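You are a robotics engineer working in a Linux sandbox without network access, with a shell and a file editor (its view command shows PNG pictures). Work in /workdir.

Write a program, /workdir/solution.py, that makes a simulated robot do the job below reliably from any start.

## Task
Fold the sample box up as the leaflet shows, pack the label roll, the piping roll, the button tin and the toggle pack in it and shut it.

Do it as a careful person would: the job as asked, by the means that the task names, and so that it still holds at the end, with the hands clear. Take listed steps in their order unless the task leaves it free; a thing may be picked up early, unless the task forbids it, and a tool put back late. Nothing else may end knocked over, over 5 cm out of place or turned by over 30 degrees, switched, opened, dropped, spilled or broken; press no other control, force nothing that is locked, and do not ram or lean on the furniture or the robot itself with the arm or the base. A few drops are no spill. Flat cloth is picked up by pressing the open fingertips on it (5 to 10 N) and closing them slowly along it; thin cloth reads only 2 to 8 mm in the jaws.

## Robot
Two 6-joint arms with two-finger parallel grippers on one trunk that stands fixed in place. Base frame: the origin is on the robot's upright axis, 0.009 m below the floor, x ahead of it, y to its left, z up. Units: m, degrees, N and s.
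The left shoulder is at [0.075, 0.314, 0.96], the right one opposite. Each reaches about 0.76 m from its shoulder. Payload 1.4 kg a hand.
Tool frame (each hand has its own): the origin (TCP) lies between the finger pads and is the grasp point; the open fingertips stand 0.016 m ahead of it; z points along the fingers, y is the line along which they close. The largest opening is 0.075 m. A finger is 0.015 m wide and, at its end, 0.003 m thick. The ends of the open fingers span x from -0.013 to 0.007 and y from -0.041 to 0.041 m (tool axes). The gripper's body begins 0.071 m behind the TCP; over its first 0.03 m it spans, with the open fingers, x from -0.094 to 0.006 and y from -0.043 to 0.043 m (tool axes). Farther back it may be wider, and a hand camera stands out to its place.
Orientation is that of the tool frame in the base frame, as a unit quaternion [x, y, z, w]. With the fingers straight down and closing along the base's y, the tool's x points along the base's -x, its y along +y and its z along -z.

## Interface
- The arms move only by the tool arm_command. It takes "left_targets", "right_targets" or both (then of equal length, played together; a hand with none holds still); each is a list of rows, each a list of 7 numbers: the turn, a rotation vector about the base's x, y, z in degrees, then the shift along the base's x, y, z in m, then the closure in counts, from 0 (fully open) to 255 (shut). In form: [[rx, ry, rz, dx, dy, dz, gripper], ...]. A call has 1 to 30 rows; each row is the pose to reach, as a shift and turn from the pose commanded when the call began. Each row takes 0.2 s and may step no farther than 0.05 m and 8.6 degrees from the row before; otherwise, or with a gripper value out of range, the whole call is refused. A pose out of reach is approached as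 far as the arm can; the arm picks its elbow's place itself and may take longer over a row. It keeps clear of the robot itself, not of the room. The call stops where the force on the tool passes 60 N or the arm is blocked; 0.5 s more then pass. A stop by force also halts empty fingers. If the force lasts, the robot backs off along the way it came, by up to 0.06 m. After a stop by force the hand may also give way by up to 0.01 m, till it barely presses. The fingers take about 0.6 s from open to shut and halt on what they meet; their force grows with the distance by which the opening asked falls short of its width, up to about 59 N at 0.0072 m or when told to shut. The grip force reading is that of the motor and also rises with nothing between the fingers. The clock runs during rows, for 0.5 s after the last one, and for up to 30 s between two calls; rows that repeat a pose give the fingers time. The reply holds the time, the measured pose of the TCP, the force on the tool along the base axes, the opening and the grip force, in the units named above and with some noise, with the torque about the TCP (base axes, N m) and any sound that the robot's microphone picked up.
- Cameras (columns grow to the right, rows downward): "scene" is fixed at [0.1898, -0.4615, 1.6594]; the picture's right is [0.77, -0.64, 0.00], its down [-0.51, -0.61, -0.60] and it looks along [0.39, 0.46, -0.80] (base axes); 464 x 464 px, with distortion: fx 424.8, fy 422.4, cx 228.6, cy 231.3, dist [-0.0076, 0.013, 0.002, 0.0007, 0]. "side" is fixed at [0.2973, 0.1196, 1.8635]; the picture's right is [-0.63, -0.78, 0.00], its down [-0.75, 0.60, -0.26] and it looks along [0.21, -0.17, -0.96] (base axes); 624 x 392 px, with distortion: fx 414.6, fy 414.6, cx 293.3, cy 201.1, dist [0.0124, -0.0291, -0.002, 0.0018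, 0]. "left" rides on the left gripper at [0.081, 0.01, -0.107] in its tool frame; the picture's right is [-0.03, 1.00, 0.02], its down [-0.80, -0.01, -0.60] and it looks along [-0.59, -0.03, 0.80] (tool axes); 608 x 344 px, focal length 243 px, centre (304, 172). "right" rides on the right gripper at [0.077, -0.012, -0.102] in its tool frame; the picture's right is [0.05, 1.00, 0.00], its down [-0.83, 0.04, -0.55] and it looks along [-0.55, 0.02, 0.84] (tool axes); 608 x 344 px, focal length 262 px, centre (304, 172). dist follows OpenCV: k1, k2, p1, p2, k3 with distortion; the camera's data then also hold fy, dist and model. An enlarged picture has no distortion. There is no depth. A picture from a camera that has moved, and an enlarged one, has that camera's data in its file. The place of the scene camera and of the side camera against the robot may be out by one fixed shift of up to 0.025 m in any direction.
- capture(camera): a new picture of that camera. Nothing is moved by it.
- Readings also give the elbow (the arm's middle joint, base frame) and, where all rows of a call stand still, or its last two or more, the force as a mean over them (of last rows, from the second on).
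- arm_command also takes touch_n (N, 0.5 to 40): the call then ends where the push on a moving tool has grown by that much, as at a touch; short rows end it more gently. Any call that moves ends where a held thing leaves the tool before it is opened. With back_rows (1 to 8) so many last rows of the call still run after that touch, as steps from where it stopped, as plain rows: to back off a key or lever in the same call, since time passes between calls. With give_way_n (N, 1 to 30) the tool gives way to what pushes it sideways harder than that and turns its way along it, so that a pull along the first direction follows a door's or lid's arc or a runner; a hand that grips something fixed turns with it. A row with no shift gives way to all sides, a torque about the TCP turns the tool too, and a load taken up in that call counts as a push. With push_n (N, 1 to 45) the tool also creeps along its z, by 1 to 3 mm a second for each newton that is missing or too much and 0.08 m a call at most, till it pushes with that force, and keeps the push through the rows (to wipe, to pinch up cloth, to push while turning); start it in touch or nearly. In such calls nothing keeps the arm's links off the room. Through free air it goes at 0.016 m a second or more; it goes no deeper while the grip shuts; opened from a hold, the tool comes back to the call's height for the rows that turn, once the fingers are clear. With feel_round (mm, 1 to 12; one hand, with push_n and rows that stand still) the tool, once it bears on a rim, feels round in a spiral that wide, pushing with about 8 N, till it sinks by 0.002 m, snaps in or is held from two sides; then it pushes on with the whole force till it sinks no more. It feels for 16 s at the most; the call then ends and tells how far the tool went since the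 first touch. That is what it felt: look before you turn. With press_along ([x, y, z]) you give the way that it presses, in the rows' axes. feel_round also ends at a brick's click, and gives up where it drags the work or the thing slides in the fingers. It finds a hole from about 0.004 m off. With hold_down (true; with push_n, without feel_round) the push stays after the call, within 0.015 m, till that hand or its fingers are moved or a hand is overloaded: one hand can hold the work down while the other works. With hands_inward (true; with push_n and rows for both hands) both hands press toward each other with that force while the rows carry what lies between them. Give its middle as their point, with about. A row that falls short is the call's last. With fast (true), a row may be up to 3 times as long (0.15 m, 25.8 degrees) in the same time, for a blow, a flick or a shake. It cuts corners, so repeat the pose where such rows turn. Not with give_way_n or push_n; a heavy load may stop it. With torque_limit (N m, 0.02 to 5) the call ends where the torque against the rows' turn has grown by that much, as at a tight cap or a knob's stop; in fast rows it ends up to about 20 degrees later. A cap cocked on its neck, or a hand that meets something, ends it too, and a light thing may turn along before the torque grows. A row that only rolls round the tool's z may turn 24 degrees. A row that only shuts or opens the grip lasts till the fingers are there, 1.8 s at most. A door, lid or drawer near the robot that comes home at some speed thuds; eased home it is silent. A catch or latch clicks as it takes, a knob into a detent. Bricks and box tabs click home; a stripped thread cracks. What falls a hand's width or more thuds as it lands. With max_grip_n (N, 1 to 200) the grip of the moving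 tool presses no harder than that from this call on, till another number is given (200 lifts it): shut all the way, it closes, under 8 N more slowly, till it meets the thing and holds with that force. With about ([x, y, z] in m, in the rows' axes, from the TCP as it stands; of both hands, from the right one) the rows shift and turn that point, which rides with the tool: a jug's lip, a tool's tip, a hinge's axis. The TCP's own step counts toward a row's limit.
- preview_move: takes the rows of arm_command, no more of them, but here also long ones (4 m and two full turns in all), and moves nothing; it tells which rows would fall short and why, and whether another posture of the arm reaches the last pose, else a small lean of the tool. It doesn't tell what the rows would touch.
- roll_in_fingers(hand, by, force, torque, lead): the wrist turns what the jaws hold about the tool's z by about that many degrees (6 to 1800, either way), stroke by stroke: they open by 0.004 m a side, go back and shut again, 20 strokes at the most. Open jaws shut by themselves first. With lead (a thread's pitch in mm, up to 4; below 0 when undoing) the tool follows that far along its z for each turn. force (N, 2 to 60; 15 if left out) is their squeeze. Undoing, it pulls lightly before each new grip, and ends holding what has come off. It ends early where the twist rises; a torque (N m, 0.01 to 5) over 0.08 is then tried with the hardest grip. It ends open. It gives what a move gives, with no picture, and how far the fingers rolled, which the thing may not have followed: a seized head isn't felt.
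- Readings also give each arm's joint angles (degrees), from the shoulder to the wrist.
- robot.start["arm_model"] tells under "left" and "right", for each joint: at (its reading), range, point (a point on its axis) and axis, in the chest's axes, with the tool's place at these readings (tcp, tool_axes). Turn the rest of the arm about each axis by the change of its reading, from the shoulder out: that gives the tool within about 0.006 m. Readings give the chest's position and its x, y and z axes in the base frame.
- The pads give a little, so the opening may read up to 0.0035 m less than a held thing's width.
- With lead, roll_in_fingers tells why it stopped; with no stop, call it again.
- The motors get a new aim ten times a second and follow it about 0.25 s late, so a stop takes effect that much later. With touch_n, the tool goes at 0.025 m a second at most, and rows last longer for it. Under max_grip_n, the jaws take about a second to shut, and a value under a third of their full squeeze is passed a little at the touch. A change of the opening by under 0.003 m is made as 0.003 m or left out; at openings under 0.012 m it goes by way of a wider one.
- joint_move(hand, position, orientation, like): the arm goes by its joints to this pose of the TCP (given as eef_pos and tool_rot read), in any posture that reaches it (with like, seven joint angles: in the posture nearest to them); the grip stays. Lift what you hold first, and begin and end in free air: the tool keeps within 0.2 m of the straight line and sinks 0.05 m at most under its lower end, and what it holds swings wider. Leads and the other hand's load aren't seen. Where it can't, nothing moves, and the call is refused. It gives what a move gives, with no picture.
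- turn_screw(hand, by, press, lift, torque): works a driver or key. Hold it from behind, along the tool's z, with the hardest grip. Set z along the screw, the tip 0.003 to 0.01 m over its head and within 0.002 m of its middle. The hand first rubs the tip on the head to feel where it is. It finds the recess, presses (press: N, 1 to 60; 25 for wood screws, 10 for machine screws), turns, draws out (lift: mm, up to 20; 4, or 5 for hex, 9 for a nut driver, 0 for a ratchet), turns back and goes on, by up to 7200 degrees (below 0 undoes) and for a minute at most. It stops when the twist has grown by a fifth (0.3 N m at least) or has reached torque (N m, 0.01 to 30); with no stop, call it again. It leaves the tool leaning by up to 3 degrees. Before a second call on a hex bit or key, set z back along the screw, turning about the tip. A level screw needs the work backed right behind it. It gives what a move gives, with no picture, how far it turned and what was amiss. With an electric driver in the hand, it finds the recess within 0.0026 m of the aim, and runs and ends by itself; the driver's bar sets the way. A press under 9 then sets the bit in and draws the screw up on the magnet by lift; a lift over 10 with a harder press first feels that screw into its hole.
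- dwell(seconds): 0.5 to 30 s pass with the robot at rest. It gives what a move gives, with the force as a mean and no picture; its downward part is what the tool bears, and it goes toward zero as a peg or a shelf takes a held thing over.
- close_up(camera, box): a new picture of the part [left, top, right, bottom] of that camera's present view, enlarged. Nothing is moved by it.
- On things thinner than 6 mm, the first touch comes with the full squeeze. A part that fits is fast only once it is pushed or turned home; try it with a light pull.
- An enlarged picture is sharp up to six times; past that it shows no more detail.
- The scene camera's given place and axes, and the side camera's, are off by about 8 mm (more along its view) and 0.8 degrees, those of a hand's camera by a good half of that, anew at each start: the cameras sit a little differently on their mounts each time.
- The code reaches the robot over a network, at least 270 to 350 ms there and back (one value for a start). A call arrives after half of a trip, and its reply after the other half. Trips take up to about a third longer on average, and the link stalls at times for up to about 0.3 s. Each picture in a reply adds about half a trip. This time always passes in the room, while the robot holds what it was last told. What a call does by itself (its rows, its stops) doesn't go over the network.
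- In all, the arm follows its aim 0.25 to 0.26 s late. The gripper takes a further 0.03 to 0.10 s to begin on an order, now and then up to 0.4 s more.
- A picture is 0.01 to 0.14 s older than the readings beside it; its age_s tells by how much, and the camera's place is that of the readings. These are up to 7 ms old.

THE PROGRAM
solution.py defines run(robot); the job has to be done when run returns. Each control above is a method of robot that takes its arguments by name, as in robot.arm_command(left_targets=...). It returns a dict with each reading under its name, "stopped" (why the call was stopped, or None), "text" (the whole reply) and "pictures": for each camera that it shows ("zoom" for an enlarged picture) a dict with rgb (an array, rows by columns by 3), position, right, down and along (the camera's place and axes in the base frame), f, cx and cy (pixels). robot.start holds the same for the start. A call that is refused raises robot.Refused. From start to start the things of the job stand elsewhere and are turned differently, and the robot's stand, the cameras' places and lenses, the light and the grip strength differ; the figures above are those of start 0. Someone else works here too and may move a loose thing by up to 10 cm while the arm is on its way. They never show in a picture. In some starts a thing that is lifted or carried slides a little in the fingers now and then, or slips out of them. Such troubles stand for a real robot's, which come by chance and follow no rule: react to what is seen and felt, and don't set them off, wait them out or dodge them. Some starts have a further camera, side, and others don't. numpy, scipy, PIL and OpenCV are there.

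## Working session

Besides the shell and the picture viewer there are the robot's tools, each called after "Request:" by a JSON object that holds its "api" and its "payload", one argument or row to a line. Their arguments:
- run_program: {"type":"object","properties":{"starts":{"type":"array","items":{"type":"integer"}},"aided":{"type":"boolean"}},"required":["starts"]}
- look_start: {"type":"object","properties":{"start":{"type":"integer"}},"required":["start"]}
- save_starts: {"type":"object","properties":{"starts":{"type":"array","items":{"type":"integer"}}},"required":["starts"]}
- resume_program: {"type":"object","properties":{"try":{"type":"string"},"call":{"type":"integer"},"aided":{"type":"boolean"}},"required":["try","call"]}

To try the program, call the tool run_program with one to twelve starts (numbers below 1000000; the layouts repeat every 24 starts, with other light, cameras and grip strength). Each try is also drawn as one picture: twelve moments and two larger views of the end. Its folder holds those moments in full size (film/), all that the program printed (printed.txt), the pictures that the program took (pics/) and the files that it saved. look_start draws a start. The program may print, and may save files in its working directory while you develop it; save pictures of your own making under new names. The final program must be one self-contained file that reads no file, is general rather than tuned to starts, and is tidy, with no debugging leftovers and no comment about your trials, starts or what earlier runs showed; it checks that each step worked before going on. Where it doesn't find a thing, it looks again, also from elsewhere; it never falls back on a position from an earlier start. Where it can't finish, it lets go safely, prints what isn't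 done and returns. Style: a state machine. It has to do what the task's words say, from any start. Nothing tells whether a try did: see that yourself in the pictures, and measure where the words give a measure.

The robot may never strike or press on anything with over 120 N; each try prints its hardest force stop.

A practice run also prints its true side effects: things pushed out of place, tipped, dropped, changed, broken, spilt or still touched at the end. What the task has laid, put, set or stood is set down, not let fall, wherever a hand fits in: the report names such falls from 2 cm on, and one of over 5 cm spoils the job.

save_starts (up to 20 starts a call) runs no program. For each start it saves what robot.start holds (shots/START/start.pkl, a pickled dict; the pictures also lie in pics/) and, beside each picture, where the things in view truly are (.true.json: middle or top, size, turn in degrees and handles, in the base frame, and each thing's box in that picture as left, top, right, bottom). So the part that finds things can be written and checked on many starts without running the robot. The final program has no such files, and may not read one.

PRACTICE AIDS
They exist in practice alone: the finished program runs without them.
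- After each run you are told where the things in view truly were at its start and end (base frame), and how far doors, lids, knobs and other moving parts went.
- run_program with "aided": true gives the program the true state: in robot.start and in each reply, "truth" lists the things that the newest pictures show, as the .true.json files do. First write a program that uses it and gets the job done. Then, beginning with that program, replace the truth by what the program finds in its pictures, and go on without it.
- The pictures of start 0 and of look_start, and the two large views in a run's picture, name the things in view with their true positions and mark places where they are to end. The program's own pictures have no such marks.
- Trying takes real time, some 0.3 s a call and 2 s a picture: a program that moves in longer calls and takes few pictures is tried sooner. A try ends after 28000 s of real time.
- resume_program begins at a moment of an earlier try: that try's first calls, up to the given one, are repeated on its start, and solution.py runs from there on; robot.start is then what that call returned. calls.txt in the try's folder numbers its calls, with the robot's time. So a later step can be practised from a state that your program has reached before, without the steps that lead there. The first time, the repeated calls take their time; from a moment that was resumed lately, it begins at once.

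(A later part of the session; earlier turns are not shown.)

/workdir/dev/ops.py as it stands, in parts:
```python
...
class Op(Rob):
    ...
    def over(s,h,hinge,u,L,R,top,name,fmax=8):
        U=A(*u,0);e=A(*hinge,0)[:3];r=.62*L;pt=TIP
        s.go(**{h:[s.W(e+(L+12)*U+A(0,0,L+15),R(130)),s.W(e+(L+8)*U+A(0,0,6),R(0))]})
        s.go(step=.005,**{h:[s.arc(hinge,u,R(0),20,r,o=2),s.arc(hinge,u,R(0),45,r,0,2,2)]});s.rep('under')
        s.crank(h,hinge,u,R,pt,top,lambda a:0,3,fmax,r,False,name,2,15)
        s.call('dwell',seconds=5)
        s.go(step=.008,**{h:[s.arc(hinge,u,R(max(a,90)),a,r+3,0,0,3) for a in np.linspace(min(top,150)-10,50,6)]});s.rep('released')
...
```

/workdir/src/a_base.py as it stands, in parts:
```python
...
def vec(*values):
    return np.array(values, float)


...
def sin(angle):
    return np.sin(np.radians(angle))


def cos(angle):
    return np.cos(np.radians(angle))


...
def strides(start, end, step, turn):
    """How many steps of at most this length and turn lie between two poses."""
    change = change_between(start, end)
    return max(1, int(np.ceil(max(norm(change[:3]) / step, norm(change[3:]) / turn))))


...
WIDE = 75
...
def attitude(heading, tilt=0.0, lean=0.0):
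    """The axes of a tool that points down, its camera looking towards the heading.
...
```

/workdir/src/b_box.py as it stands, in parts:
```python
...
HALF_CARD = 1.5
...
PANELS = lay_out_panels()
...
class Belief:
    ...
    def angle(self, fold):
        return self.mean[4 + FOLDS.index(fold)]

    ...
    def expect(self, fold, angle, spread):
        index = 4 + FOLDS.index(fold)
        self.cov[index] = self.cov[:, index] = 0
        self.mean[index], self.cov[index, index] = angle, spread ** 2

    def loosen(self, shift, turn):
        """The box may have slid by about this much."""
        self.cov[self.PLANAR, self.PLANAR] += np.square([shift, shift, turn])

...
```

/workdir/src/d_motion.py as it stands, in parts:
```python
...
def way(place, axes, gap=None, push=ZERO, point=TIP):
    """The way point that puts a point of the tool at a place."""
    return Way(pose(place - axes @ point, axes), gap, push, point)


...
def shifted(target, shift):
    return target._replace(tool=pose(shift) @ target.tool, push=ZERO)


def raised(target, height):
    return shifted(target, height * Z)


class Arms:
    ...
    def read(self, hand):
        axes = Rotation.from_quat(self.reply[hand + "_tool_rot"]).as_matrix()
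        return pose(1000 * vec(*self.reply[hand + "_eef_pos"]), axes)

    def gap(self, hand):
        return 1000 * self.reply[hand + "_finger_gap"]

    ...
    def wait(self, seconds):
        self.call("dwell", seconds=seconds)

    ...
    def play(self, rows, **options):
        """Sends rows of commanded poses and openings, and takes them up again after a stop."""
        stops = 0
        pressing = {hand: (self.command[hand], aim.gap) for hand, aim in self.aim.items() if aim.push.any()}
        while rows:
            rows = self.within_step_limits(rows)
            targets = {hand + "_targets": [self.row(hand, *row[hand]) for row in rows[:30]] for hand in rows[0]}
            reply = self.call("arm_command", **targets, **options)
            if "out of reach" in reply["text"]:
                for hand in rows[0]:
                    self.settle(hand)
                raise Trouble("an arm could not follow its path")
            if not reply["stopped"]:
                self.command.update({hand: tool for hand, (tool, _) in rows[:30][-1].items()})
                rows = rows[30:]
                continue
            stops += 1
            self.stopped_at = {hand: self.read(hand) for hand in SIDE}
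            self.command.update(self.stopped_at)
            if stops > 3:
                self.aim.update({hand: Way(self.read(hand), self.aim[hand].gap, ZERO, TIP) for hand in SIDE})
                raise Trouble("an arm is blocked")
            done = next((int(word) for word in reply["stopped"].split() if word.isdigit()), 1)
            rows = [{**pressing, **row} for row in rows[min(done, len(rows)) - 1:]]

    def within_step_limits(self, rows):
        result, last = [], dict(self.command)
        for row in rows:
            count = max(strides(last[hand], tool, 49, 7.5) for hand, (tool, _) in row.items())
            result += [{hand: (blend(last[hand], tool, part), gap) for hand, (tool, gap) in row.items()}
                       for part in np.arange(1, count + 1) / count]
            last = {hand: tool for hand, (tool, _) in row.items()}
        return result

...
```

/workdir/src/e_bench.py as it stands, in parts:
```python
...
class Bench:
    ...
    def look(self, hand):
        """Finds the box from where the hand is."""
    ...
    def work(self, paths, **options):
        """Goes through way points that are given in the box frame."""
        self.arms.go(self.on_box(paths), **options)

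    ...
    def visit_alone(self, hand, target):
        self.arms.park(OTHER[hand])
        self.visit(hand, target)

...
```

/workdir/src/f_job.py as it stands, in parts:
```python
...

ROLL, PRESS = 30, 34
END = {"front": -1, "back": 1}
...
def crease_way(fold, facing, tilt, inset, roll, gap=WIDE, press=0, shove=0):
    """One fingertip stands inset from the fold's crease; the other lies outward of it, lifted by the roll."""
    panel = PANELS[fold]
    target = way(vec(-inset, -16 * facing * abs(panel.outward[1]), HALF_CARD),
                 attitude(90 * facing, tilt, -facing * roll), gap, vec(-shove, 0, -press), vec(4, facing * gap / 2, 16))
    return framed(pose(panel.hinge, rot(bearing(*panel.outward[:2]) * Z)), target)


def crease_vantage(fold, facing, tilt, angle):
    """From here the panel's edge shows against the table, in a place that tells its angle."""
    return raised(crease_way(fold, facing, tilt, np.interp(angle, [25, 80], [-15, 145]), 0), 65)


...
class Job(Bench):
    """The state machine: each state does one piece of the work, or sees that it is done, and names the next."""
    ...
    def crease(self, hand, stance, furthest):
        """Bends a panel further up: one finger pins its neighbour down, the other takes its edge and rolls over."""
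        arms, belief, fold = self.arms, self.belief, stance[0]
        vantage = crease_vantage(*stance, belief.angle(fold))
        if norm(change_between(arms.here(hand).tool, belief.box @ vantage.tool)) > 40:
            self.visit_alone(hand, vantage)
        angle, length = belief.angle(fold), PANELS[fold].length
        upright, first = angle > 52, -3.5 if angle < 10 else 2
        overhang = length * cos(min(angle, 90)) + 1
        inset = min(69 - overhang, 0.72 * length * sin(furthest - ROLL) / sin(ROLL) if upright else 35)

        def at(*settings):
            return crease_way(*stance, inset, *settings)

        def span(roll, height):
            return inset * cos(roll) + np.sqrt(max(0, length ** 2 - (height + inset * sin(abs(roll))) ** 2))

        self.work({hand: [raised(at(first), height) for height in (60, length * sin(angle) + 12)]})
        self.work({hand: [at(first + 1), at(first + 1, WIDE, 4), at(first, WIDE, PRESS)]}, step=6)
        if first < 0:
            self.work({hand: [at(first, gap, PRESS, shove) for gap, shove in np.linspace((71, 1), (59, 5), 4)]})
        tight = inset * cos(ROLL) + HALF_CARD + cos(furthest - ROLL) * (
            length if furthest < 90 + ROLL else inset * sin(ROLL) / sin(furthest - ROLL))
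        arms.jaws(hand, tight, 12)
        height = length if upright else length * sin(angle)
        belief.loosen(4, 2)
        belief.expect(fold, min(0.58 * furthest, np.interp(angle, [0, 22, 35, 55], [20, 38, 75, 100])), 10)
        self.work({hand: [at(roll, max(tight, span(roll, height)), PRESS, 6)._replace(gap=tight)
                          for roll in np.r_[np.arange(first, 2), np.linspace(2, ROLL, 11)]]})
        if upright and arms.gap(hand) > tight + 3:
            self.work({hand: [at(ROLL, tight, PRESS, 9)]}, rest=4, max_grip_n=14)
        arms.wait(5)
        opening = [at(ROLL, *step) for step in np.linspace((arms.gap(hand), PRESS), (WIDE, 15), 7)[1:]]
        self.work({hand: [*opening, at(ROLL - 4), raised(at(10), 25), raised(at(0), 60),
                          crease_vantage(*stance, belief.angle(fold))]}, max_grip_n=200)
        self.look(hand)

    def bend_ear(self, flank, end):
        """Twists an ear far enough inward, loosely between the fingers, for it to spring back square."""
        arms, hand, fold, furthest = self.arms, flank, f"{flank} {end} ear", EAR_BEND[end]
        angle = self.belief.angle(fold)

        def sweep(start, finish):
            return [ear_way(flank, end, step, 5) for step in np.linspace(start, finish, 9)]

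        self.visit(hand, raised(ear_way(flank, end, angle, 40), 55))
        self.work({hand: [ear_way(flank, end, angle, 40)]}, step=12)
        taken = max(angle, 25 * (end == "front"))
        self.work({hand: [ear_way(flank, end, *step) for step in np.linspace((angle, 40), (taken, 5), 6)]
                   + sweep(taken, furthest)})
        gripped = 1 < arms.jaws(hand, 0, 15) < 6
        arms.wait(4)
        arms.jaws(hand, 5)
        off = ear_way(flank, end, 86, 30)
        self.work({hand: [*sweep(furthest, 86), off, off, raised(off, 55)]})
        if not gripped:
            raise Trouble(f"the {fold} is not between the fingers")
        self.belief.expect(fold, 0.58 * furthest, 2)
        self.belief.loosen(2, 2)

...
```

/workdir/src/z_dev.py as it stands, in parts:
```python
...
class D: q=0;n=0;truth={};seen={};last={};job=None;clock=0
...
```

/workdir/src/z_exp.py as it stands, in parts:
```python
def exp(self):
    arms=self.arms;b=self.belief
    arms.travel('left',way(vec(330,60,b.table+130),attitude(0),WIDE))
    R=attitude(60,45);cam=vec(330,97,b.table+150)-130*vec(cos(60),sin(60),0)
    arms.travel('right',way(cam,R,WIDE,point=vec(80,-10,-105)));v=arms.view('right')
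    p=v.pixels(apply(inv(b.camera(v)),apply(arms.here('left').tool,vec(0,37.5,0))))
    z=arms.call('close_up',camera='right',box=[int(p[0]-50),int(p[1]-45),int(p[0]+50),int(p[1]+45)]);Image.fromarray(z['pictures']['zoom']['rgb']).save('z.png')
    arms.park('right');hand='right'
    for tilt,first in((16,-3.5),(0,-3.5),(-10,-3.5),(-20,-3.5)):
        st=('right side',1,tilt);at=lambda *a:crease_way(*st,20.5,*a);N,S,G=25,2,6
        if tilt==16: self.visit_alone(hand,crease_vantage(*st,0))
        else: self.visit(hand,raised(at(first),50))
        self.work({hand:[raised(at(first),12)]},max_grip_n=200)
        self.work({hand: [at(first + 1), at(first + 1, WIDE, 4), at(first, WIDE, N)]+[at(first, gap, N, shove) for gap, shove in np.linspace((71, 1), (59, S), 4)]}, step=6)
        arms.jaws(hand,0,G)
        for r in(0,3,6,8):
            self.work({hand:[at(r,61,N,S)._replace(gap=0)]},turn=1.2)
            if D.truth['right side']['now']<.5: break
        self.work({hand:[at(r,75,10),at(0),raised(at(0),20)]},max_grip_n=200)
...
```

Request:
{"api": "resume_program", "payload": {
  "try": "059_start4",
  "call": 81,
  "aided": true
}}

```text
start 4: the program ran to its end; ended at 279 s after 3 calls; force stops 0; side effects: none; picture: runs/066_start4/film.png
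truly, at the start (base frame, m): sample box middle [0.449, 0.05, 0.732], turned -105.0 degrees; label roll middle [0.387, -0.375, 0.741]; sample box inside top [0.451, 0.049, 0.734], turned -105.0 degrees; piping roll middle [0.368, -0.205, 0.741]; button tin middle [0.266, 0.217, 0.741], turned 17.0 degrees; toggle pack middle [0.411, 0.26, 0.741], turned 160.0 degrees; sample box right side middle [0.421, -0.057, 0.732], turned to 0.0 degrees (shut 90.0, open 0.0); sample box right front ear middle [0.326, -0.031, 0.732], turned to -0.0 degrees (shut 90.0, open 0.0); sample box inner wall middle [0.305, 0.088, 0.732], turned to 0.0 degrees (shut 90.0, open 0.0); sample box left front ear middle [0.383, 0.181, 0.732], turned to -0.0 degrees (shut 90.0, open 0.0); sample box wall top middle [0.331, 0.081, 0.732], turned to -0.0 degrees (shut 90.0, open 0.0); sample box front wall middle [0.357, 0.074, 0.732], turned to -0.0 degrees (shut 90.0, open 0.0); sample box right back ear middle [0.512, -0.081, 0.732], turned to 0.0 degrees (shut 90.0, open 0.0); sample box left side middle [0.477, 0.156, 0.732], turned to 0.0 degrees (shut 90.0, open 0.0); sample box right lid wing middle [0.605, -0.095, 0.732], turned to 0.0 degrees (shut 90.0, open 0.0); sample box back wall middle [0.541, 0.025, 0.732], turned to -0.0 degrees (shut 90.0, open 0.0)
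truly, at the end (base frame, m): sample box middle [0.448, 0.048, 0.733], turned -105.0 degrees; label roll middle [0.387, -0.375, 0.741]; sample box inside top [0.45, 0.047, 0.734], turned -105.0 degrees; piping roll middle [0.451, -0.298, 0.741]; button tin middle [0.285, 0.362, 0.741], turned 115.0 degrees; toggle pack middle [0.408, 0.364, 0.741], turned -169.0 degrees; sample box right side middle [0.42, -0.059, 0.733], turned to 0.0 degrees (shut 90.0, open 0.0); sample box wall top middle [0.33, 0.079, 0.733], turned to -0.0 degrees (shut 90.0, open 0.0); sample box front wall middle [0.356, 0.072, 0.733], turned to 0.0 degrees (shut 90.0, open 0.0); sample box inner wall middle [0.304, 0.086, 0.733], turned to -0.0 degrees (shut 90.0, open 0.0); sample box left front ear middle [0.377, 0.16, 0.756], turned to -0.5 degrees (shut 90.0, open 0.0); sample box right front ear middle [0.326, -0.034, 0.733], turned to 0.0 degrees (shut 90.0, open 0.0); sample box right back ear middle [0.511, -0.083, 0.733], turned to 0.0 degrees (shut 90.0, open 0.0); sample box left side middle [0.471, 0.135, 0.756], turned to 80.1 degrees (shut 90.0, open 0.0); sample box back wall middle [0.54, 0.023, 0.733], turned to -0.0 degrees (shut 90.0, open 0.0); sample box right lid wing middle [0.604, -0.097, 0.733], turned to -0.0 degrees (shut 90.0, open 0.0)
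truly, parts that move: sample box right side turns from 90 (shut) to 0 (open) degrees: 0 at the start, 0 to 0 on the way, 0 at the end; sample box right front ear turns from 90 (shut) to 0 (open) degrees: -0 at the start, -0 to -0 on the way, 0 at the end; sample box inner wall turns from 90 (shut) to 0 (open) degrees: 0 at the start, 0 to 0 on the way, -0 at the end; sample box left front ear turns from 90 (shut) to 0 (open) degrees: -0 at the start, -0.5 to -0 on the way, -0.5 at the end; sample box wall top turns from 90 (shut) to 0 (open) degrees: -0 at the start, -0 to -0 on the way, -0 at the end; sample box front wall turns from 90 (shut) to 0 (open) degrees: -0 at the start, -0 to -0 on the way, 0 at the end; sample box right back ear turns from 90 (shut) to 0 (open) degrees: 0 at the start, 0 to 0 on the way, 0 at the end; sample box left side turns from 90 (shut) to 0 (open) degrees: 0 at the start, 0 to 80.1 on the way, 80.1 at the end
```

```bash
cd /workdir && ./lg | grep -v 'exp:1[12] \|exp:17'
```

```text
== exp 81 t271
83 exp:4 | right hand out of reach, approached as far as the arm can: row 14 (row 14: the arm would meet the other arm; short by 0.021 m and 2.0 degrees)
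TROUBLE an arm could not follow its path
```

```bash
cd /workdir && sed -i 's/R=attitude(60,45);cam=vec(330,97,b.table+150)-130\*vec(cos(60),sin(60),0)/R=attitude(75,25);cam=vec(330,97,b.table+170)-240*vec(cos(72),sin(72),0)/; s/p\[0\]-50),int(p\[1\]-45),int(p\[0\]+50),int(p\[1\]+45/p[0]-40),int(p[1]-35),int(p[0]+40),int(p[1]+35/' src/z_exp.py; ./build "resume='059_start4/state81',ticks=1,state='exp'"
```

```text
(no output)
```

Request:
{"api": "resume_program", "payload": {
  "try": "059_start4",
  "call": 81,
  "aided": true
}}

```text
start 4: the program ran to its end; ended at 378 s after 38 calls; force stops 0; side effects: trim box is still touched; trim box right side is still touched; picture: runs/067_start4/film.png
truly, at the start (base frame, m): sample box middle [0.449, 0.05, 0.732], turned -105.0 degrees; label roll middle [0.387, -0.375, 0.741]; sample box inside top [0.451, 0.049, 0.734], turned -105.0 degrees; piping roll middle [0.368, -0.205, 0.741]; button tin middle [0.266, 0.217, 0.741], turned 17.0 degrees; toggle pack middle [0.411, 0.26, 0.741], turned 160.0 degrees; sample box right side middle [0.421, -0.057, 0.732], turned to 0.0 degrees (shut 90.0, open 0.0); sample box right front ear middle [0.326, -0.031, 0.732], turned to -0.0 degrees (shut 90.0, open 0.0); sample box inner wall middle [0.305, 0.088, 0.732], turned to 0.0 degrees (shut 90.0, open 0.0); sample box left front ear middle [0.383, 0.181, 0.732], turned to -0.0 degrees (shut 90.0, open 0.0); sample box wall top middle [0.331, 0.081, 0.732], turned to -0.0 degrees (shut 90.0, open 0.0); sample box front wall middle [0.357, 0.074, 0.732], turned to -0.0 degrees (shut 90.0, open 0.0); sample box right back ear middle [0.512, -0.081, 0.732], turned to 0.0 degrees (shut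 90.0, open 0.0); sample box left side middle [0.477, 0.156, 0.732], turned to 0.0 degrees (shut 90.0, open 0.0); sample box right lid wing middle [0.605, -0.095, 0.732], turned to 0.0 degrees (shut 90.0, open 0.0); sample box back wall middle [0.541, 0.025, 0.732], turned to -0.0 degrees (shut 90.0, open 0.0)
truly, at the end (base frame, m): sample box middle [0.448, 0.049, 0.732], turned -105.0 degrees; label roll middle [0.387, -0.375, 0.741]; sample box inside top [0.45, 0.048, 0.734], turned -105.0 degrees; piping roll middle [0.451, -0.298, 0.741]; button tin middle [0.285, 0.362, 0.741], turned 115.0 degrees; sample box right side middle [0.42, -0.058, 0.733], turned to 1.9 degrees (shut 90.0, open 0.0); sample box right back ear middle [0.511, -0.082, 0.733], turned to 0.0 degrees (shut 90.0, open 0.0); sample box right front ear middle [0.326, -0.032, 0.733], turned to 0.0 degrees (shut 90.0, open 0.0); sample box back wall middle [0.54, 0.024, 0.733], turned to 0.0 degrees (shut 90.0, open 0.0); sample box front wall middle [0.356, 0.073, 0.733], turned to 0.0 degrees (shut 90.0, open 0.0); sample box wall top middle [0.33, 0.08, 0.733], turned to -0.0 degrees (shut 90.0, open 0.0); sample box right lid wing middle [0.604, -0.096, 0.733], turned to 0.1 degrees (shut 90.0, open 0.0); sample box inner wall middle [0.305, 0.087, 0.733], turned to -0.0 degrees (shut 90.0, open 0.0); sample box left side middle [0.472, 0.136, 0.756], turned to 80.0 degrees (shut 90.0, open 0.0); sample box lid middle [0.627, 0.001, 0.733], turned to -0.0 degrees (shut 90.0, open 0.0); sample box left back ear middle [0.563, 0.112, 0.756], turned to -0.5 degrees (shut 90.0, open 0.0)
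truly, parts that move: sample box right side turns from 90 (shut) to 0 (open) degrees: 0 at the start, 0 to 12.9 on the way, 1.9 at the end; sample box right front ear turns from 90 (shut) to 0 (open) degrees: -0 at the start, -0 to -0 on the way, 0 at the end; sample box inner wall turns from 90 (shut) to 0 (open) degrees: 0 at the start, 0 to 0 on the way, -0 at the end; sample box left front ear turns from 90 (shut) to 0 (open) degrees: -0 at the start, -0.5 to -0 on the way, -0.5 at the end; sample box wall top turns from 90 (shut) to 0 (open) degrees: -0 at the start, -0 to -0 on the way, -0 at the end; sample box front wall turns from 90 (shut) to 0 (open) degrees: -0 at the start, -0 to -0 on the way, 0 at the end; sample box right back ear turns from 90 (shut) to 0 (open) degrees: 0 at the start, 0 to 0 on the way, 0 at the end; sample box left side turns from 90 (shut) to 0 (open) degrees: 0 at the start, 0 to 80.1 on the way, 80 at the end
```

```bash
cd /workdir && ./lg | grep -v 'exp:1[12] \|exp:17'
```

```text
== exp 81 t271
85 exp:6 | 4.91 times; it has an f, cx and cy of its own
89 SEE r q1.00 moved [1 1 1] err [-10 -4 -1 0]
91 exp:13 r[77 -9 -2] g61/11 F[-2 0 -25]
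92 exp:14 r[92 -8 -2] g45/7 F[-2 0 -25] | rs=4
93 exp:16 r[91 -7 -1] g45/7 F[-2 0 -25] | rs=6
94 exp:16 r[89 -6 1] g45/6 F[-2 0 -25] | rs=9
95 exp:16 r[94 -4 3] g0/38 F[-2 0 -25] | rs=-0
98 SEE r q0.99 moved [1 -1 -1] err [-10 -3 -2 0]
100 exp:13 r[73 -5 2] g61/11 F[-2 0 -25]
101 exp:14 r[93 -6 1] g41/16 F[-2 0 -25] | rs=4
102 exp:16 r[96 -5 1] g15/0 F[-2 0 -25] | rs=-0
105 SEE r q0.99 moved [0 0 0] err [-9 -3 -2 0]
107 exp:13 r[72 -1 3] g60/10 F[-2 0 -25]
108 exp:14 r[73 -2 3] g60/9 F[-2 0 -25]
109 exp:16 r[72 -1 3] g60/9 F[-2 0 -25] | rs=4
110 exp:16 r[71 0 3] g60/8 F[-2 0 -25] | rs=7
111 exp:16 r[69 1 3] g60/7 F[-2 0 -25] | rs=11
112 exp:16 r[68 3 4] g60/7 F[-2 0 -25] | rs=13
113 exp:18 r[66 2 22] g75/0 | rs=0
115 SEE r q0.99 moved [1 -2 -1] err [-8 -2 -2 0]
117 exp:13 r[72 0 4] g61/9 F[-2 0 -25]
118 exp:14 r[72 0 4] g61/10 F[-2 0 -25]
119 exp:16 r[70 3 5] g61/10 F[-2 0 -25] | rs=2
TROUBLE the right hand cannot reach its work
```

View /workdir/runs/067_start4/z.png

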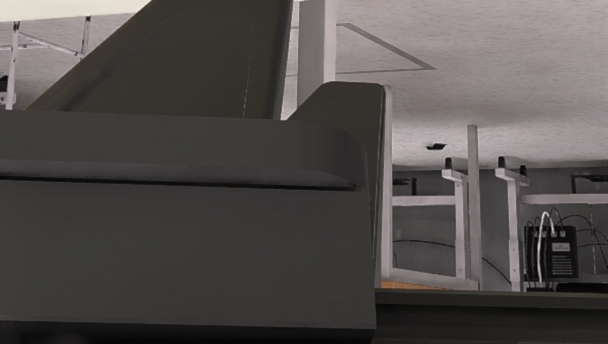

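```bash
cd /workdir; cat > src/z_exp.py <<'E'
def exp(self):
    arms=self.arms;b=self.belief;hand='right'
    self.visit_alone(hand,way(vec(30,-50,60),attitude(90),WIDE))
    for tilt in(30,16,5,-3,-8,-14,-22):
        w=lambda g,N:way(vec(30,-50,1.5),attitude(90,tilt),g,-N*Z);print(tilt,file=D.log)
        self.work({hand:[raised(w(75,0),8),w(75,3),w(75,20),w(68,20),w(61,20),w(54,20),w(47,20)]},step=8)
        self.work({hand:[w(40,20),w(33,20)]})
        self.work({hand:[w(33,0),raised(w(33,0),8)]})
Job.exp=exp
E
./build "resume='059_start4/state81',ticks=1,state='exp'"
```

```text
(no output)
```

Request:
{"api": "resume_program", "payload": {
  "try": "059_start4",
  "call": 81,
  "aided": true
}}

```text
start 4: the program ran to its end; ended at 334 s after 21 calls; force stops 0; side effects: the hand isn't clear of trim box; picture: runs/068_start4/film.png
truly, at the start (base frame, m): sample box middle [0.449, 0.05, 0.732], turned -105.0 degrees; label roll middle [0.387, -0.375, 0.741]; sample box inside top [0.451, 0.049, 0.734], turned -105.0 degrees; piping roll middle [0.368, -0.205, 0.741]; button tin middle [0.266, 0.217, 0.741], turned 17.0 degrees; toggle pack middle [0.411, 0.26, 0.741], turned 160.0 degrees; sample box right side middle [0.421, -0.057, 0.732], turned to 0.0 degrees (shut 90.0, open 0.0); sample box right front ear middle [0.326, -0.031, 0.732], turned to -0.0 degrees (shut 90.0, open 0.0); sample box inner wall middle [0.305, 0.088, 0.732], turned to 0.0 degrees (shut 90.0, open 0.0); sample box left front ear middle [0.383, 0.181, 0.732], turned to -0.0 degrees (shut 90.0, open 0.0); sample box wall top middle [0.331, 0.081, 0.732], turned to -0.0 degrees (shut 90.0, open 0.0); sample box front wall middle [0.357, 0.074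, 0.732], turned to -0.0 degrees (shut 90.0, open 0.0); sample box right back ear middle [0.512, -0.081, 0.732], turned to 0.0 degrees (shut 90.0, open 0.0); sample box left side middle [0.477, 0.156, 0.732], turned to 0.0 degrees (shut 90.0, open 0.0); sample box right lid wing middle [0.605, -0.095, 0.732], turned to 0.0 degrees (shut 90.0, open 0.0); sample box back wall middle [0.541, 0.025, 0.732], turned to -0.0 degrees (shut 90.0, open 0.0)
truly, at the end (base frame, m): sample box middle [0.448, 0.047, 0.733], turned -105.0 degrees; label roll middle [0.387, -0.375, 0.741]; sample box inside top [0.45, 0.047, 0.734], turned -105.0 degrees; piping roll middle [0.451, -0.298, 0.741]; button tin middle [0.285, 0.362, 0.741], turned 115.0 degrees; toggle pack middle [0.408, 0.364, 0.741], turned -169.0 degrees; sample box front wall middle [0.356, 0.072, 0.733], turned to 0.0 degrees (shut 90.0, open 0.0); sample box wall top middle [0.33, 0.079, 0.733], turned to -0.0 degrees (shut 90.0, open 0.0); sample box right side middle [0.42, -0.059, 0.733], turned to 0.0 degrees (shut 90.0, open 0.0); sample box right front ear middle [0.326, -0.034, 0.733], turned to 0.0 degrees (shut 90.0, open 0.0); sample box inner wall middle [0.304, 0.085, 0.733], turned to -0.0 degrees (shut 90.0, open 0.0); sample box left side middle [0.471, 0.135, 0.756], turned to 80.1 degrees (shut 90.0, open 0.0); sample box left front ear middle [0.377, 0.16, 0.756], turned to -0.4 degrees (shut 90.0, open 0.0); sample box back wall middle [0.54, 0.023, 0.732], turned to -0.0 degrees (shut 90.0, open 0.0); sample box right back ear middle [0.511, -0.083, 0.733], turned to 0.0 degrees (shut 90.0, open 0.0); sample box left back ear middle [0.563, 0.111, 0.756], turned to -0.5 degrees (shut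 90.0, open 0.0)
truly, parts that move: sample box right side turns from 90 (shut) to 0 (open) degrees: 0 at the start, 0 to 0 on the way, 0 at the end; sample box right front ear turns from 90 (shut) to 0 (open) degrees: -0 at the start, -0 to -0 on the way, 0 at the end; sample box inner wall turns from 90 (shut) to 0 (open) degrees: 0 at the start, 0 to 0 on the way, -0 at the end; sample box left front ear turns from 90 (shut) to 0 (open) degrees: -0 at the start, -0.5 to -0 on the way, -0.4 at the end; sample box wall top turns from 90 (shut) to 0 (open) degrees: -0 at the start, -0 to -0 on the way, -0 at the end; sample box front wall turns from 90 (shut) to 0 (open) degrees: -0 at the start, -0 to -0 on the way, 0 at the end; sample box right back ear turns from 90 (shut) to 0 (open) degrees: 0 at the start, 0 to 0 on the way, 0 at the end; sample box left side turns from 90 (shut) to 0 (open) degrees: 0 at the start, 0 to 80.1 on the way, 80.1 at the end
```

```bash
cd /workdir && ./lg | grep -v 'exp:7'
```

```text
== exp 81 t271
84 SEE r q0.79 moved [3 1 -1] err [-10 -2 -1 -1]
30
85 exp:5 r[30 -61 3] g48/5 F[0 0 -20]
86 exp:6 r[28 -59 4] g33/2 F[0 0 -20]
16
88 exp:5 r[30 -49 2] g48/4 F[0 0 -20]
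89 exp:6 r[30 -50 4] g34/4 F[0 0 -20]
5
91 exp:5 r[31 -48 3] g48/3 F[0 0 -20]
92 exp:6 r[30 -49 4] g34/4 F[0 0 -20]
-3
94 exp:5 r[29 -43 3] g48/4 F[0 0 -20]
95 exp:6 r[27 -44 4] g33/3 F[0 0 -20]
-8
97 exp:5 r[30 -48 3] g48/4 F[0 0 -20]
98 exp:6 r[28 -48 3] g33/3 F[0 0 -20]
-14
100 exp:5 r[29 -45 4] g48/4 F[0 0 -20]
101 exp:6 r[29 -47 3] g33/4 F[0 0 -20]
-22
TROUBLE the right hand cannot reach its work
```

```bash
cd /workdir && cat > src/z_exp.py <<'E'
def exp(self):
    arms=self.arms;b=self.belief;out=[]
    for hand,tilt in(('right',16),('right',8),('right',0),('right',-6),('right',-12),('left',16),('left',8),('left',0)):
        st=('right side',1,tilt);at=lambda *a:shifted(crease_way(*st,20.5,*a),-35*Y)._replace(push=crease_way(*st,20.5,*a).push);N,S,first=20,2,-3.5
        self.visit_alone(hand,raised(at(first),50))
        self.work({hand: [raised(at(first),12),at(first + 1), at(first + 1, WIDE, 4), at(first, WIDE, N)]+[at(first, gap, N, shove) for gap, shove in np.linspace((71, 1), (59, S), 4)]}, step=6)
        o=[]
        for r in(0,2,4,6,8):
            self.work({hand:[at(r,60,N,S)._replace(gap=59)]},turn=1.2);a=D.truth['right side']['now'];o.append('%.1f/%.0f'%(a,arms.reply[hand+'_finger_force']))
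            if a<.5: break
        print('RES',hand,tilt,*o,file=D.log)
        self.work({hand:[at(r,75,10),at(0),raised(at(0),20)]})
Job.exp=exp
E
./build "resume='059_start4/state81',ticks=1,state='exp'"
```

```text
(no output)
```

Request:
{"api": "resume_program", "payload": {
  "try": "059_start4",
  "call": 81,
  "aided": true
}}

```text
start 4: the program ran to its end; ended at 439 s after 73 calls; force stops 0; side effects: none; picture: runs/069_start4/film.png
truly, at the start (base frame, m): sample box middle [0.449, 0.05, 0.732], turned -105.0 degrees; label roll middle [0.387, -0.375, 0.741]; sample box inside top [0.451, 0.049, 0.734], turned -105.0 degrees; piping roll middle [0.368, -0.205, 0.741]; button tin middle [0.266, 0.217, 0.741], turned 17.0 degrees; toggle pack middle [0.411, 0.26, 0.741], turned 160.0 degrees; sample box right side middle [0.421, -0.057, 0.732], turned to 0.0 degrees (shut 90.0, open 0.0); sample box right front ear middle [0.326, -0.031, 0.732], turned to -0.0 degrees (shut 90.0, open 0.0); sample box inner wall middle [0.305, 0.088, 0.732], turned to 0.0 degrees (shut 90.0, open 0.0); sample box left front ear middle [0.383, 0.181, 0.732], turned to -0.0 degrees (shut 90.0, open 0.0); sample box wall top middle [0.331, 0.081, 0.732], turned to -0.0 degrees (shut 90.0, open 0.0); sample box front wall middle [0.357, 0.074, 0.732], turned to -0.0 degrees (shut 90.0, open 0.0); sample box right back ear middle [0.512, -0.081, 0.732], turned to 0.0 degrees (shut 90.0, open 0.0); sample box left side middle [0.477, 0.156, 0.732], turned to 0.0 degrees (shut 90.0, open 0.0); sample box right lid wing middle [0.605, -0.095, 0.732], turned to 0.0 degrees (shut 90.0, open 0.0); sample box back wall middle [0.541, 0.025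, 0.732], turned to -0.0 degrees (shut 90.0, open 0.0)
truly, at the end (base frame, m): sample box middle [0.449, 0.05, 0.733], turned -105.0 degrees; label roll middle [0.387, -0.375, 0.741]; sample box inside top [0.451, 0.049, 0.734], turned -105.0 degrees; piping roll middle [0.451, -0.298, 0.741]; button tin middle [0.285, 0.362, 0.741], turned 115.0 degrees; toggle pack middle [0.408, 0.364, 0.741], turned -169.0 degrees; sample box right side middle [0.42, -0.056, 0.733], turned to 0.0 degrees (shut 90.0, open 0.0); sample box right front ear middle [0.326, -0.031, 0.733], turned to 0.0 degrees (shut 90.0, open 0.0); sample box front wall middle [0.357, 0.075, 0.733], turned to 0.1 degrees (shut 90.0, open 0.0); sample box right back ear middle [0.512, -0.081, 0.733], turned to 0.0 degrees (shut 90.0, open 0.0); sample box wall top middle [0.331, 0.082, 0.733], turned to -0.0 degrees (shut 90.0, open 0.0); sample box inner wall middle [0.306, 0.089, 0.733], turned to -0.0 degrees (shut 90.0, open 0.0); sample box back wall middle [0.541, 0.025, 0.733], turned to 0.0 degrees (shut 90.0, open 0.0); sample box left side middle [0.473, 0.137, 0.756], turned to 80.0 degrees (shut 90.0, open 0.0); sample box left front ear middle [0.379, 0.163, 0.756], turned to -0.4 degrees (shut 90.0, open 0.0); sample box right lid wing middle [0.605, -0.096, 0.733], turned to 0.0 degrees (shut 90.0, open 0.0)
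truly, parts that move: sample box right side turns from 90 (shut) to 0 (open) degrees: 0 at the start, 0 to 12.4 on the way, 0 at the end; sample box right front ear turns from 90 (shut) to 0 (open) degrees: -0 at the start, -0 to -0 on the way, 0 at the end; sample box inner wall turns from 90 (shut) to 0 (open) degrees: 0 at the start, 0 to 0 on the way, -0 at the end; sample box left front ear turns from 90 (shut) to 0 (open) degrees: -0 at the start, -0.5 to -0 on the way, -0.4 at the end; sample box wall top turns from 90 (shut) to 0 (open) degrees: -0 at the start, -0 to -0 on the way, -0 at the end; sample box front wall turns from 90 (shut) to 0 (open) degrees: -0 at the start, -0 to 0.1 on the way, 0.1 at the end; sample box right back ear turns from 90 (shut) to 0 (open) degrees: 0 at the start, 0 to 0 on the way, 0 at the end; sample box left side turns from 90 (shut) to 0 (open) degrees: 0 at the start, 0 to 80.1 on the way, 80 at the end
```

```bash
cd /workdir && ./lg | grep 'RES\|TROU'
```

```text
RES right 16 4.9/6 7.9/6 10.1/5 0.0/0
RES right 8 4.1/10 7.2/8 9.7/8 12.1/6 0.1/0
RES right 0 4.6/9 7.5/9 9.8/8 12.4/7 0.1/0
RES right -6 4.2/8 6.7/8 9.2/7 11.5/6 0.0/0
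RES right -12 3.6/10 6.0/9 8.8/8 11.0/7 0.1/0
RES left 16 3.2/2 0.9/0 0.9/0 0.9/0 0.9/0
RES left 8 3.7/3 5.2/2 0.7/0 0.7/0 0.7/0
RES left 0 3.8/8 6.4/7 8.7/7 10.7/6 -0.0/0
```

```bash
cd /workdir
python3 - <<'E'
p='src/f_job.py';s=open(p).read()
a=s.index("        angle, length = belief.angle(fold), PANELS[fold].length");b=s.index("    def bend_ear")
s=s[:a]+'''        angle, length = belief.angle(fold), PANELS[fold].length
        flat, upright, overhang = angle < 8, angle > 52, length * cos(min(angle, 90))
        inset = min(68 - overhang, 0.72 * length * sin(furthest - ROLL) / sin(ROLL) if upright else 35)
        tight = 0 if flat or furthest < 90 else inset * sin(furthest) / sin(furthest - ROLL) + HALF_CARD
        rolls = np.linspace(-3.5 if flat else 0, ROLL, 14)
        heights = (length if upright else length * sin(angle)) + inset * sin(rolls)
        spans = inset * cos(rolls) + np.sqrt(np.maximum(0, length ** 2 - heights ** 2))
        gaps = np.maximum(tight, spans - np.linspace(7, 17, len(rolls)))  # the pinning finger slides, to keep the squeeze

        def at(*settings):
            return crease_way(*stance, inset, *settings)

        belief.loosen(4, 2)
        belief.expect(fold, angle + 16, 12)
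        self.work({hand: [raised(at(0), height) for height in (60, length * sin(angle) + 12)]})
        self.work({hand: [at(rolls[0] + 1), at(rolls[0] + 1, WIDE, 4), at(rolls[0], WIDE, PRESS),
                          *(at(rolls[0], gap, PRESS, 4) for gap in np.arange(gaps[0], WIDE - 2, 3.5)[::-1])]}, step=6)
        self.work({hand: [at(roll, gap, PRESS, 5) for roll, gap in zip(rolls, gaps)]})
        if tight and arms.gap(hand) > tight + 3:
            closing = np.r_[np.arange(arms.gap(hand), tight, -2.5), tight]
            self.work({hand: [at(ROLL, gap, PRESS, 7)._replace(gap=tight) for gap in closing]}, rest=3, max_grip_n=20)
        arms.wait(4)
        if tight and arms.gap(hand) < tight + 8:
            belief.expect(fold, 0.58 * furthest, 12)
        opening = [at(ROLL, *step) for step in np.linspace((arms.gap(hand), PRESS), (WIDE, 15), 7)[1:]]
        self.work({hand: [*opening, at(ROLL - 4), raised(at(10), 25), raised(at(0), 60),
                          crease_vantage(*stance, belief.angle(fold))]}, max_grip_n=200)
        self.look(hand)

'''+s[b:]
open(p,'w').write(s)
E
: > src/z_exp.py; ./build "resume='059_start4/state81',ticks=7,until='fold_front'"
```

```text
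(no output)
```

Request:
{"api": "resume_program", "payload": {
  "try": "059_start4",
  "call": 81,
  "aided": true
}}

```text
start 4: the program ran to its end; ended at 344 s after 21 calls; force stops 1, the hardest at 79 N; side effects: trim box is still touched; trim box right side is still touched; picture: runs/070_start4/film.png
truly, at the start (base frame, m): sample box middle [0.449, 0.05, 0.732], turned -105.0 degrees; label roll middle [0.387, -0.375, 0.741]; sample box inside top [0.451, 0.049, 0.734], turned -105.0 degrees; piping roll middle [0.368, -0.205, 0.741]; button tin middle [0.266, 0.217, 0.741], turned 17.0 degrees; toggle pack middle [0.411, 0.26, 0.741], turned 160.0 degrees; sample box right side middle [0.421, -0.057, 0.732], turned to 0.0 degrees (shut 90.0, open 0.0); sample box right front ear middle [0.326, -0.031, 0.732], turned to -0.0 degrees (shut 90.0, open 0.0); sample box inner wall middle [0.305, 0.088, 0.732], turned to 0.0 degrees (shut 90.0, open 0.0); sample box left front ear middle [0.383, 0.181, 0.732], turned to -0.0 degrees (shut 90.0, open 0.0); sample box wall top middle [0.331, 0.081, 0.732], turned to -0.0 degrees (shut 90.0, open 0.0); sample box front wall middle [0.357, 0.074, 0.732], turned to -0.0 degrees (shut 90.0, open 0.0); sample box right back ear middle [0.512, -0.081, 0.732], turned to 0.0 degrees (shut 90.0, open 0.0); sample box left side middle [0.477, 0.156, 0.732], turned to 0.0 degrees (shut 90.0, open 0.0); sample box right lid wing middle [0.605, -0.095, 0.732], turned to 0.0 degrees (shut 90.0, open 0.0); sample box back wall middle [0.541, 0.025, 0.732], turned to -0.0 degrees (shut 90.0, open 0.0)
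truly, at the end (base frame, m): sample box middle [0.449, 0.054, 0.732], turned -105.0 degrees; label roll middle [0.387, -0.375, 0.741]; sample box inside top [0.451, 0.054, 0.734], turned -105.0 degrees; piping roll middle [0.451, -0.298, 0.741]; button tin middle [0.285, 0.362, 0.741], turned 115.0 degrees; toggle pack middle [0.408, 0.364, 0.741], turned -169.0 degrees; sample box right side middle [0.43, -0.02, 0.754], turned to 115.5 degrees (shut 90.0, open 0.0); sample box right front ear middle [0.336, 0.005, 0.754], turned to -0.0 degrees (shut 90.0, open 0.0); sample box right back ear middle [0.522, -0.044, 0.754], turned to 0.0 degrees (shut 90.0, open 0.0); sample box front wall middle [0.357, 0.079, 0.733], turned to 0.1 degrees (shut 90.0, open 0.0); sample box back wall middle [0.542, 0.03, 0.733], turned to 0.0 degrees (shut 90.0, open 0.0); sample box wall top middle [0.331, 0.085, 0.733], turned to 0.0 degrees (shut 90.0, open 0.0); sample box left side middle [0.473, 0.142, 0.756], turned to 79.9 degrees (shut 90.0, open 0.0); sample box inner wall middle [0.306, 0.092, 0.733], turned to -0.0 degrees (shut 90.0, open 0.0); sample box left front ear middle [0.378, 0.167, 0.756], turned to -0.4 degrees (shut 90.0, open 0.0); sample box left back ear middle [0.564, 0.118, 0.756], turned to -0.5 degrees (shut 90.0, open 0.0)
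truly, parts that move: sample box right side turns from 90 (shut) to 0 (open) degrees: 0 at the start, 0 to 115.7 on the way, 115.5 at the end; sample box right front ear turns from 90 (shut) to 0 (open) degrees: -0 at the start, -0 to -0 on the way, -0 at the end; sample box inner wall turns from 90 (shut) to 0 (open) degrees: 0 at the start, 0 to 0 on the way, -0 at the end; sample box left front ear turns from 90 (shut) to 0 (open) degrees: -0 at the start, -0.5 to -0 on the way, -0.4 at the end; sample box wall top turns from 90 (shut) to 0 (open) degrees: -0 at the start, -0 to -0 on the way, 0 at the end; sample box front wall turns from 90 (shut) to 0 (open) degrees: -0 at the start, -0 to 0.1 on the way, 0.1 at the end; sample box right back ear turns from 90 (shut) to 0 (open) degrees: 0 at the start, 0 to 0 on the way, 0 at the end; sample box left side turns from 90 (shut) to 0 (open) degrees: 0 at the start, 0 to 80.1 on the way, 79.9 at the end
```

```bash
cd /workdir && ./lg
```

```text
== fold_sides 81 t271
83 SEE l q0.99 moved [1 0 -1] err [-10 -3 -1 0]
85 crease:21 l[68 -8 -1] g63/11 F[-4 0 -34]
86 crease:23 l[71 -10 -2] g46/0 F[-5 0 -34] | rs=3
89 SEE l q1.00 moved [1 2 0] err [-11 -2 -1 0]
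== fold_sides 89 t297
91 crease:21 l[68 -10 -1] g63/10 F[-4 0 -34]
92 crease:23 l[76 -11 -2] g48/6 F[-5 0 -34] | rs=39
94 crease:31 l[104 -2 65] g75/0 | rs=18 box[449 50 733 -105 0]
95 SEE l q1.00 moved [1 0 0] err [-11 -3 -1 -1]
== fold_sides 95 t320
97 crease:21 l[64 -10 -1] g62/8 F[-4 0 -34] | rs=22
98 crease:23 l[76 -10 -2] g43/8 F[-5 0 -34] | rs=54
99 crease:26 l[83 -2 13] g39/8 F[-7 0 -34] | rs=58 box[449 53 732 -105 0] stopped in row 15 (left hand): the arm was blocked (hand on something outside); the comman
100 crease:26 l[87 -2 20] g30/6 F[-7 0 -34] | rs=65 stopped in row 6 (left hand): the arm was blocked (hand on something outside); the command
101 crease:26 l[87 -2 26] g24/12 F[-7 0 -34] | rs=72 stopped in row 6 (left hand): the arm was blocked (hand on something outside); the command
102 crease:26 l[71 -4 12] g16/1 F[-7 0 -34] | rs=116 stopped in row 6 (left hand): the force on the tool passed its limit at 79 N (the readings
TROUBLE an arm is blocked
```

```bash
cd /workdir
python3 - <<'E'
p='src/f_job.py';s=open(p).read()
a=s.index("        angle, length = belief.angle(fold), PANELS[fold].length");b=s.index("    def bend_ear")
s=s[:a]+'''        angle, length = belief.angle(fold), PANELS[fold].length
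        inset, rolls, gaps, reached = plan_stroke(length, angle, furthest)

        def at(*settings):
            return crease_way(*stance, inset, *settings)

        belief.loosen(4, 2)
        belief.expect(fold, SPRING_BACK * reached, 10)
        self.work({hand: [raised(at(0), height) for height in (60, length * sin(angle) + 12)]})
        self.work({hand: [at(rolls[0] + 1), at(rolls[0] + 1, WIDE, 4), at(rolls[0], WIDE, PRESS),
                          *(at(rolls[0], gap, PRESS, 4) for gap in np.arange(gaps[0], WIDE - 2, 3.5)[::-1])]}, step=6)
        self.work({hand: [at(roll, gap, PRESS, SHOVE) for roll, gap in zip(rolls, gaps)]})
        arms.wait(5)
        opening = [at(ROLL, *step) for step in np.linspace((gaps[-1], PRESS), (WIDE, 15), 7)]
        self.work({hand: [*opening, at(ROLL - 4), raised(at(10), 25), raised(at(0), 60),
                          crease_vantage(*stance, belief.angle(fold))]})
        self.look(hand)

'''+s[b:]
s=s.replace("ROLL, PRESS = 30, 34","ROLL, PRESS, SHOVE = 30, 38, 7\nSPRING_BACK = 0.58  # the part of a bend that a crease keeps").replace("0.58 * furthest","SPRING_BACK * furthest")
s=s.replace('''def crease_vantage(''','''def plan_stroke(length, angle, furthest):
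    """The inset, the rolls and the openings of the next stroke at a panel, and the angle that it should reach.

    A steep panel slides along the closing finger and is pushed right over. A low one clings to the finger with its
    edge and only rolls along; the jaws then close a little too much, which keeps up their squeeze.
    """
    inset, rolls = 68 - length * cos(min(angle, 90)), np.linspace(-3.5 if angle < 8 else 0, ROLL, 15)
    if angle > 40:
        inset = min(inset, 0.72 * length * sin(furthest - ROLL) / sin(ROLL))
        return inset, rolls, np.linspace(inset, inset * sin(furthest) / sin(furthest - ROLL), len(rolls)), furthest
    slopes = np.degrees(np.arcsin(np.minimum(1, sin(angle) + inset * sin(rolls) / length)))
    excess = np.interp(rolls, [1, 22], [7, 18] if angle < 8 else [3, 7])
    return inset, rolls, inset * cos(rolls) + length * cos(slopes) - excess, ROLL + slopes[-1] - 8


def crease_vantage(''')
open(p,'w').write(s)
p='src/d_motion.py';s=open(p).read()
s=s.replace("            rows = self.within_step_limits(rows)\n","            rows = self.divided(rows, *((15, 3) if stops else (49, 7.5)))\n").replace("def within_step_limits(self, rows):","def divided(self, rows, step, turn):").replace("strides(last[hand], tool, 49, 7.5)","strides(last[hand], tool, step, turn)")
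open(p,'w').write(s)
E
./build "resume='059_start4/state81',ticks=8,until='fold_front'"
```

```text
(no output)
```

Request:
{"api": "resume_program", "payload": {
  "try": "059_start4",
  "call": 81,
  "aided": true
}}

```text
start 4: the program ran to its end; ended at 302 s after 8 calls; force stops 0; side effects: trim box is still touched; picture: runs/071_start4/film.png
truly, at the start (base frame, m): sample box middle [0.449, 0.05, 0.732], turned -105.0 degrees; label roll middle [0.387, -0.375, 0.741]; sample box inside top [0.451, 0.049, 0.734], turned -105.0 degrees; piping roll middle [0.368, -0.205, 0.741]; button tin middle [0.266, 0.217, 0.741], turned 17.0 degrees; toggle pack middle [0.411, 0.26, 0.741], turned 160.0 degrees; sample box right side middle [0.421, -0.057, 0.732], turned to 0.0 degrees (shut 90.0, open 0.0); sample box right front ear middle [0.326, -0.031, 0.732], turned to -0.0 degrees (shut 90.0, open 0.0); sample box inner wall middle [0.305, 0.088, 0.732], turned to 0.0 degrees (shut 90.0, open 0.0); sample box left front ear middle [0.383, 0.181, 0.732], turned to -0.0 degrees (shut 90.0, open 0.0); sample box wall top middle [0.331, 0.081, 0.732], turned to -0.0 degrees (shut 90.0, open 0.0); sample box front wall middle [0.357, 0.074, 0.732], turned to -0.0 degrees (shut 90.0, open 0.0); sample box right back ear middle [0.512, -0.081, 0.732], turned to 0.0 degrees (shut 90.0, open 0.0); sample box left side middle [0.477, 0.156, 0.732], turned to 0.0 degrees (shut 90.0, open 0.0); sample box right lid wing middle [0.605, -0.095, 0.732], turned to 0.0 degrees (shut 90.0, open 0.0); sample box back wall middle [0.541, 0.025, 0.732], turned to -0.0 degrees (shut 90.0, open 0.0)
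truly, at the end (base frame, m): sample box middle [0.448, 0.05, 0.732], turned -105.0 degrees; label roll middle [0.387, -0.375, 0.741]; sample box inside top [0.45, 0.049, 0.734], turned -105.0 degrees; piping roll middle [0.451, -0.298, 0.741]; button tin middle [0.285, 0.362, 0.741], turned 115.0 degrees; toggle pack middle [0.408, 0.364, 0.741], turned -169.0 degrees; sample box right side middle [0.42, -0.056, 0.737], turned to 11.7 degrees (shut 90.0, open 0.0); sample box right front ear middle [0.326, -0.031, 0.737], turned to 0.0 degrees (shut 90.0, open 0.0); sample box right back ear middle [0.512, -0.08, 0.737], turned to 0.0 degrees (shut 90.0, open 0.0); sample box front wall middle [0.356, 0.074, 0.733], turned to 0.0 degrees (shut 90.0, open 0.0); sample box back wall middle [0.54, 0.025, 0.733], turned to 0.0 degrees (shut 90.0, open 0.0); sample box wall top middle [0.33, 0.081, 0.733], turned to -0.0 degrees (shut 90.0, open 0.0); sample box inner wall middle [0.304, 0.088, 0.733], turned to -0.0 degrees (shut 90.0, open 0.0); sample box left side middle [0.471, 0.137, 0.756], turned to 80.0 degrees (shut 90.0, open 0.0); sample box right lid wing middle [0.605, -0.095, 0.733], turned to 0.0 degrees (shut 90.0, open 0.0); sample box left front ear middle [0.377, 0.162, 0.756], turned to -0.4 degrees (shut 90.0, open 0.0)
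truly, parts that move: sample box right side turns from 90 (shut) to 0 (open) degrees: 0 at the start, 0 to 11.7 on the way, 11.7 at the end; sample box right front ear turns from 90 (shut) to 0 (open) degrees: -0 at the start, -0 to -0 on the way, 0 at the end; sample box inner wall turns from 90 (shut) to 0 (open) degrees: 0 at the start, 0 to 0 on the way, -0 at the end; sample box left front ear turns from 90 (shut) to 0 (open) degrees: -0 at the start, -0.5 to -0 on the way, -0.4 at the end; sample box wall top turns from 90 (shut) to 0 (open) degrees: -0 at the start, -0 to -0 on the way, -0 at the end; sample box front wall turns from 90 (shut) to 0 (open) degrees: -0 at the start, -0 to -0 on the way, 0 at the end; sample box right back ear turns from 90 (shut) to 0 (open) degrees: 0 at the start, 0 to 0 on the way, 0 at the end; sample box left side turns from 90 (shut) to 0 (open) degrees: 0 at the start, 0 to 80.1 on the way, 80 at the end
```

```bash
cd /workdir && ./lg
```

```text
== fold_sides 81 t271
83 SEE l q0.99 moved [1 0 -1] err [-10 -3 -1 0]
85 crease:15 l[68 -9 -1] g63/13 F[-4 0 -38]
86 crease:17 l[81 -2 12] g46/0 F[-7 0 -38] | rs=12 stopped in row 16 (left hand): the arm was blocked (hand on something outside); the comman
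87 crease:17 l[79 -3 12] g46/0 F[-7 0 -38] | stopped in row 16 (left hand): the arm was blocked (hand on something outside); the comman
88 crease:17 l[76 -5 9] g46/0 F[-7 0 -38] | stopped in row 16 (left hand): the arm was blocked (hand on something outside); the comman
89 crease:17 l[76 -4 12] g46/0 F[-7 0 -38] | box[448 50 732 -105 0] stopped in row 16 (left hand): the arm was blocked (hand on something outside); the comman
TROUBLE an arm is blocked
```

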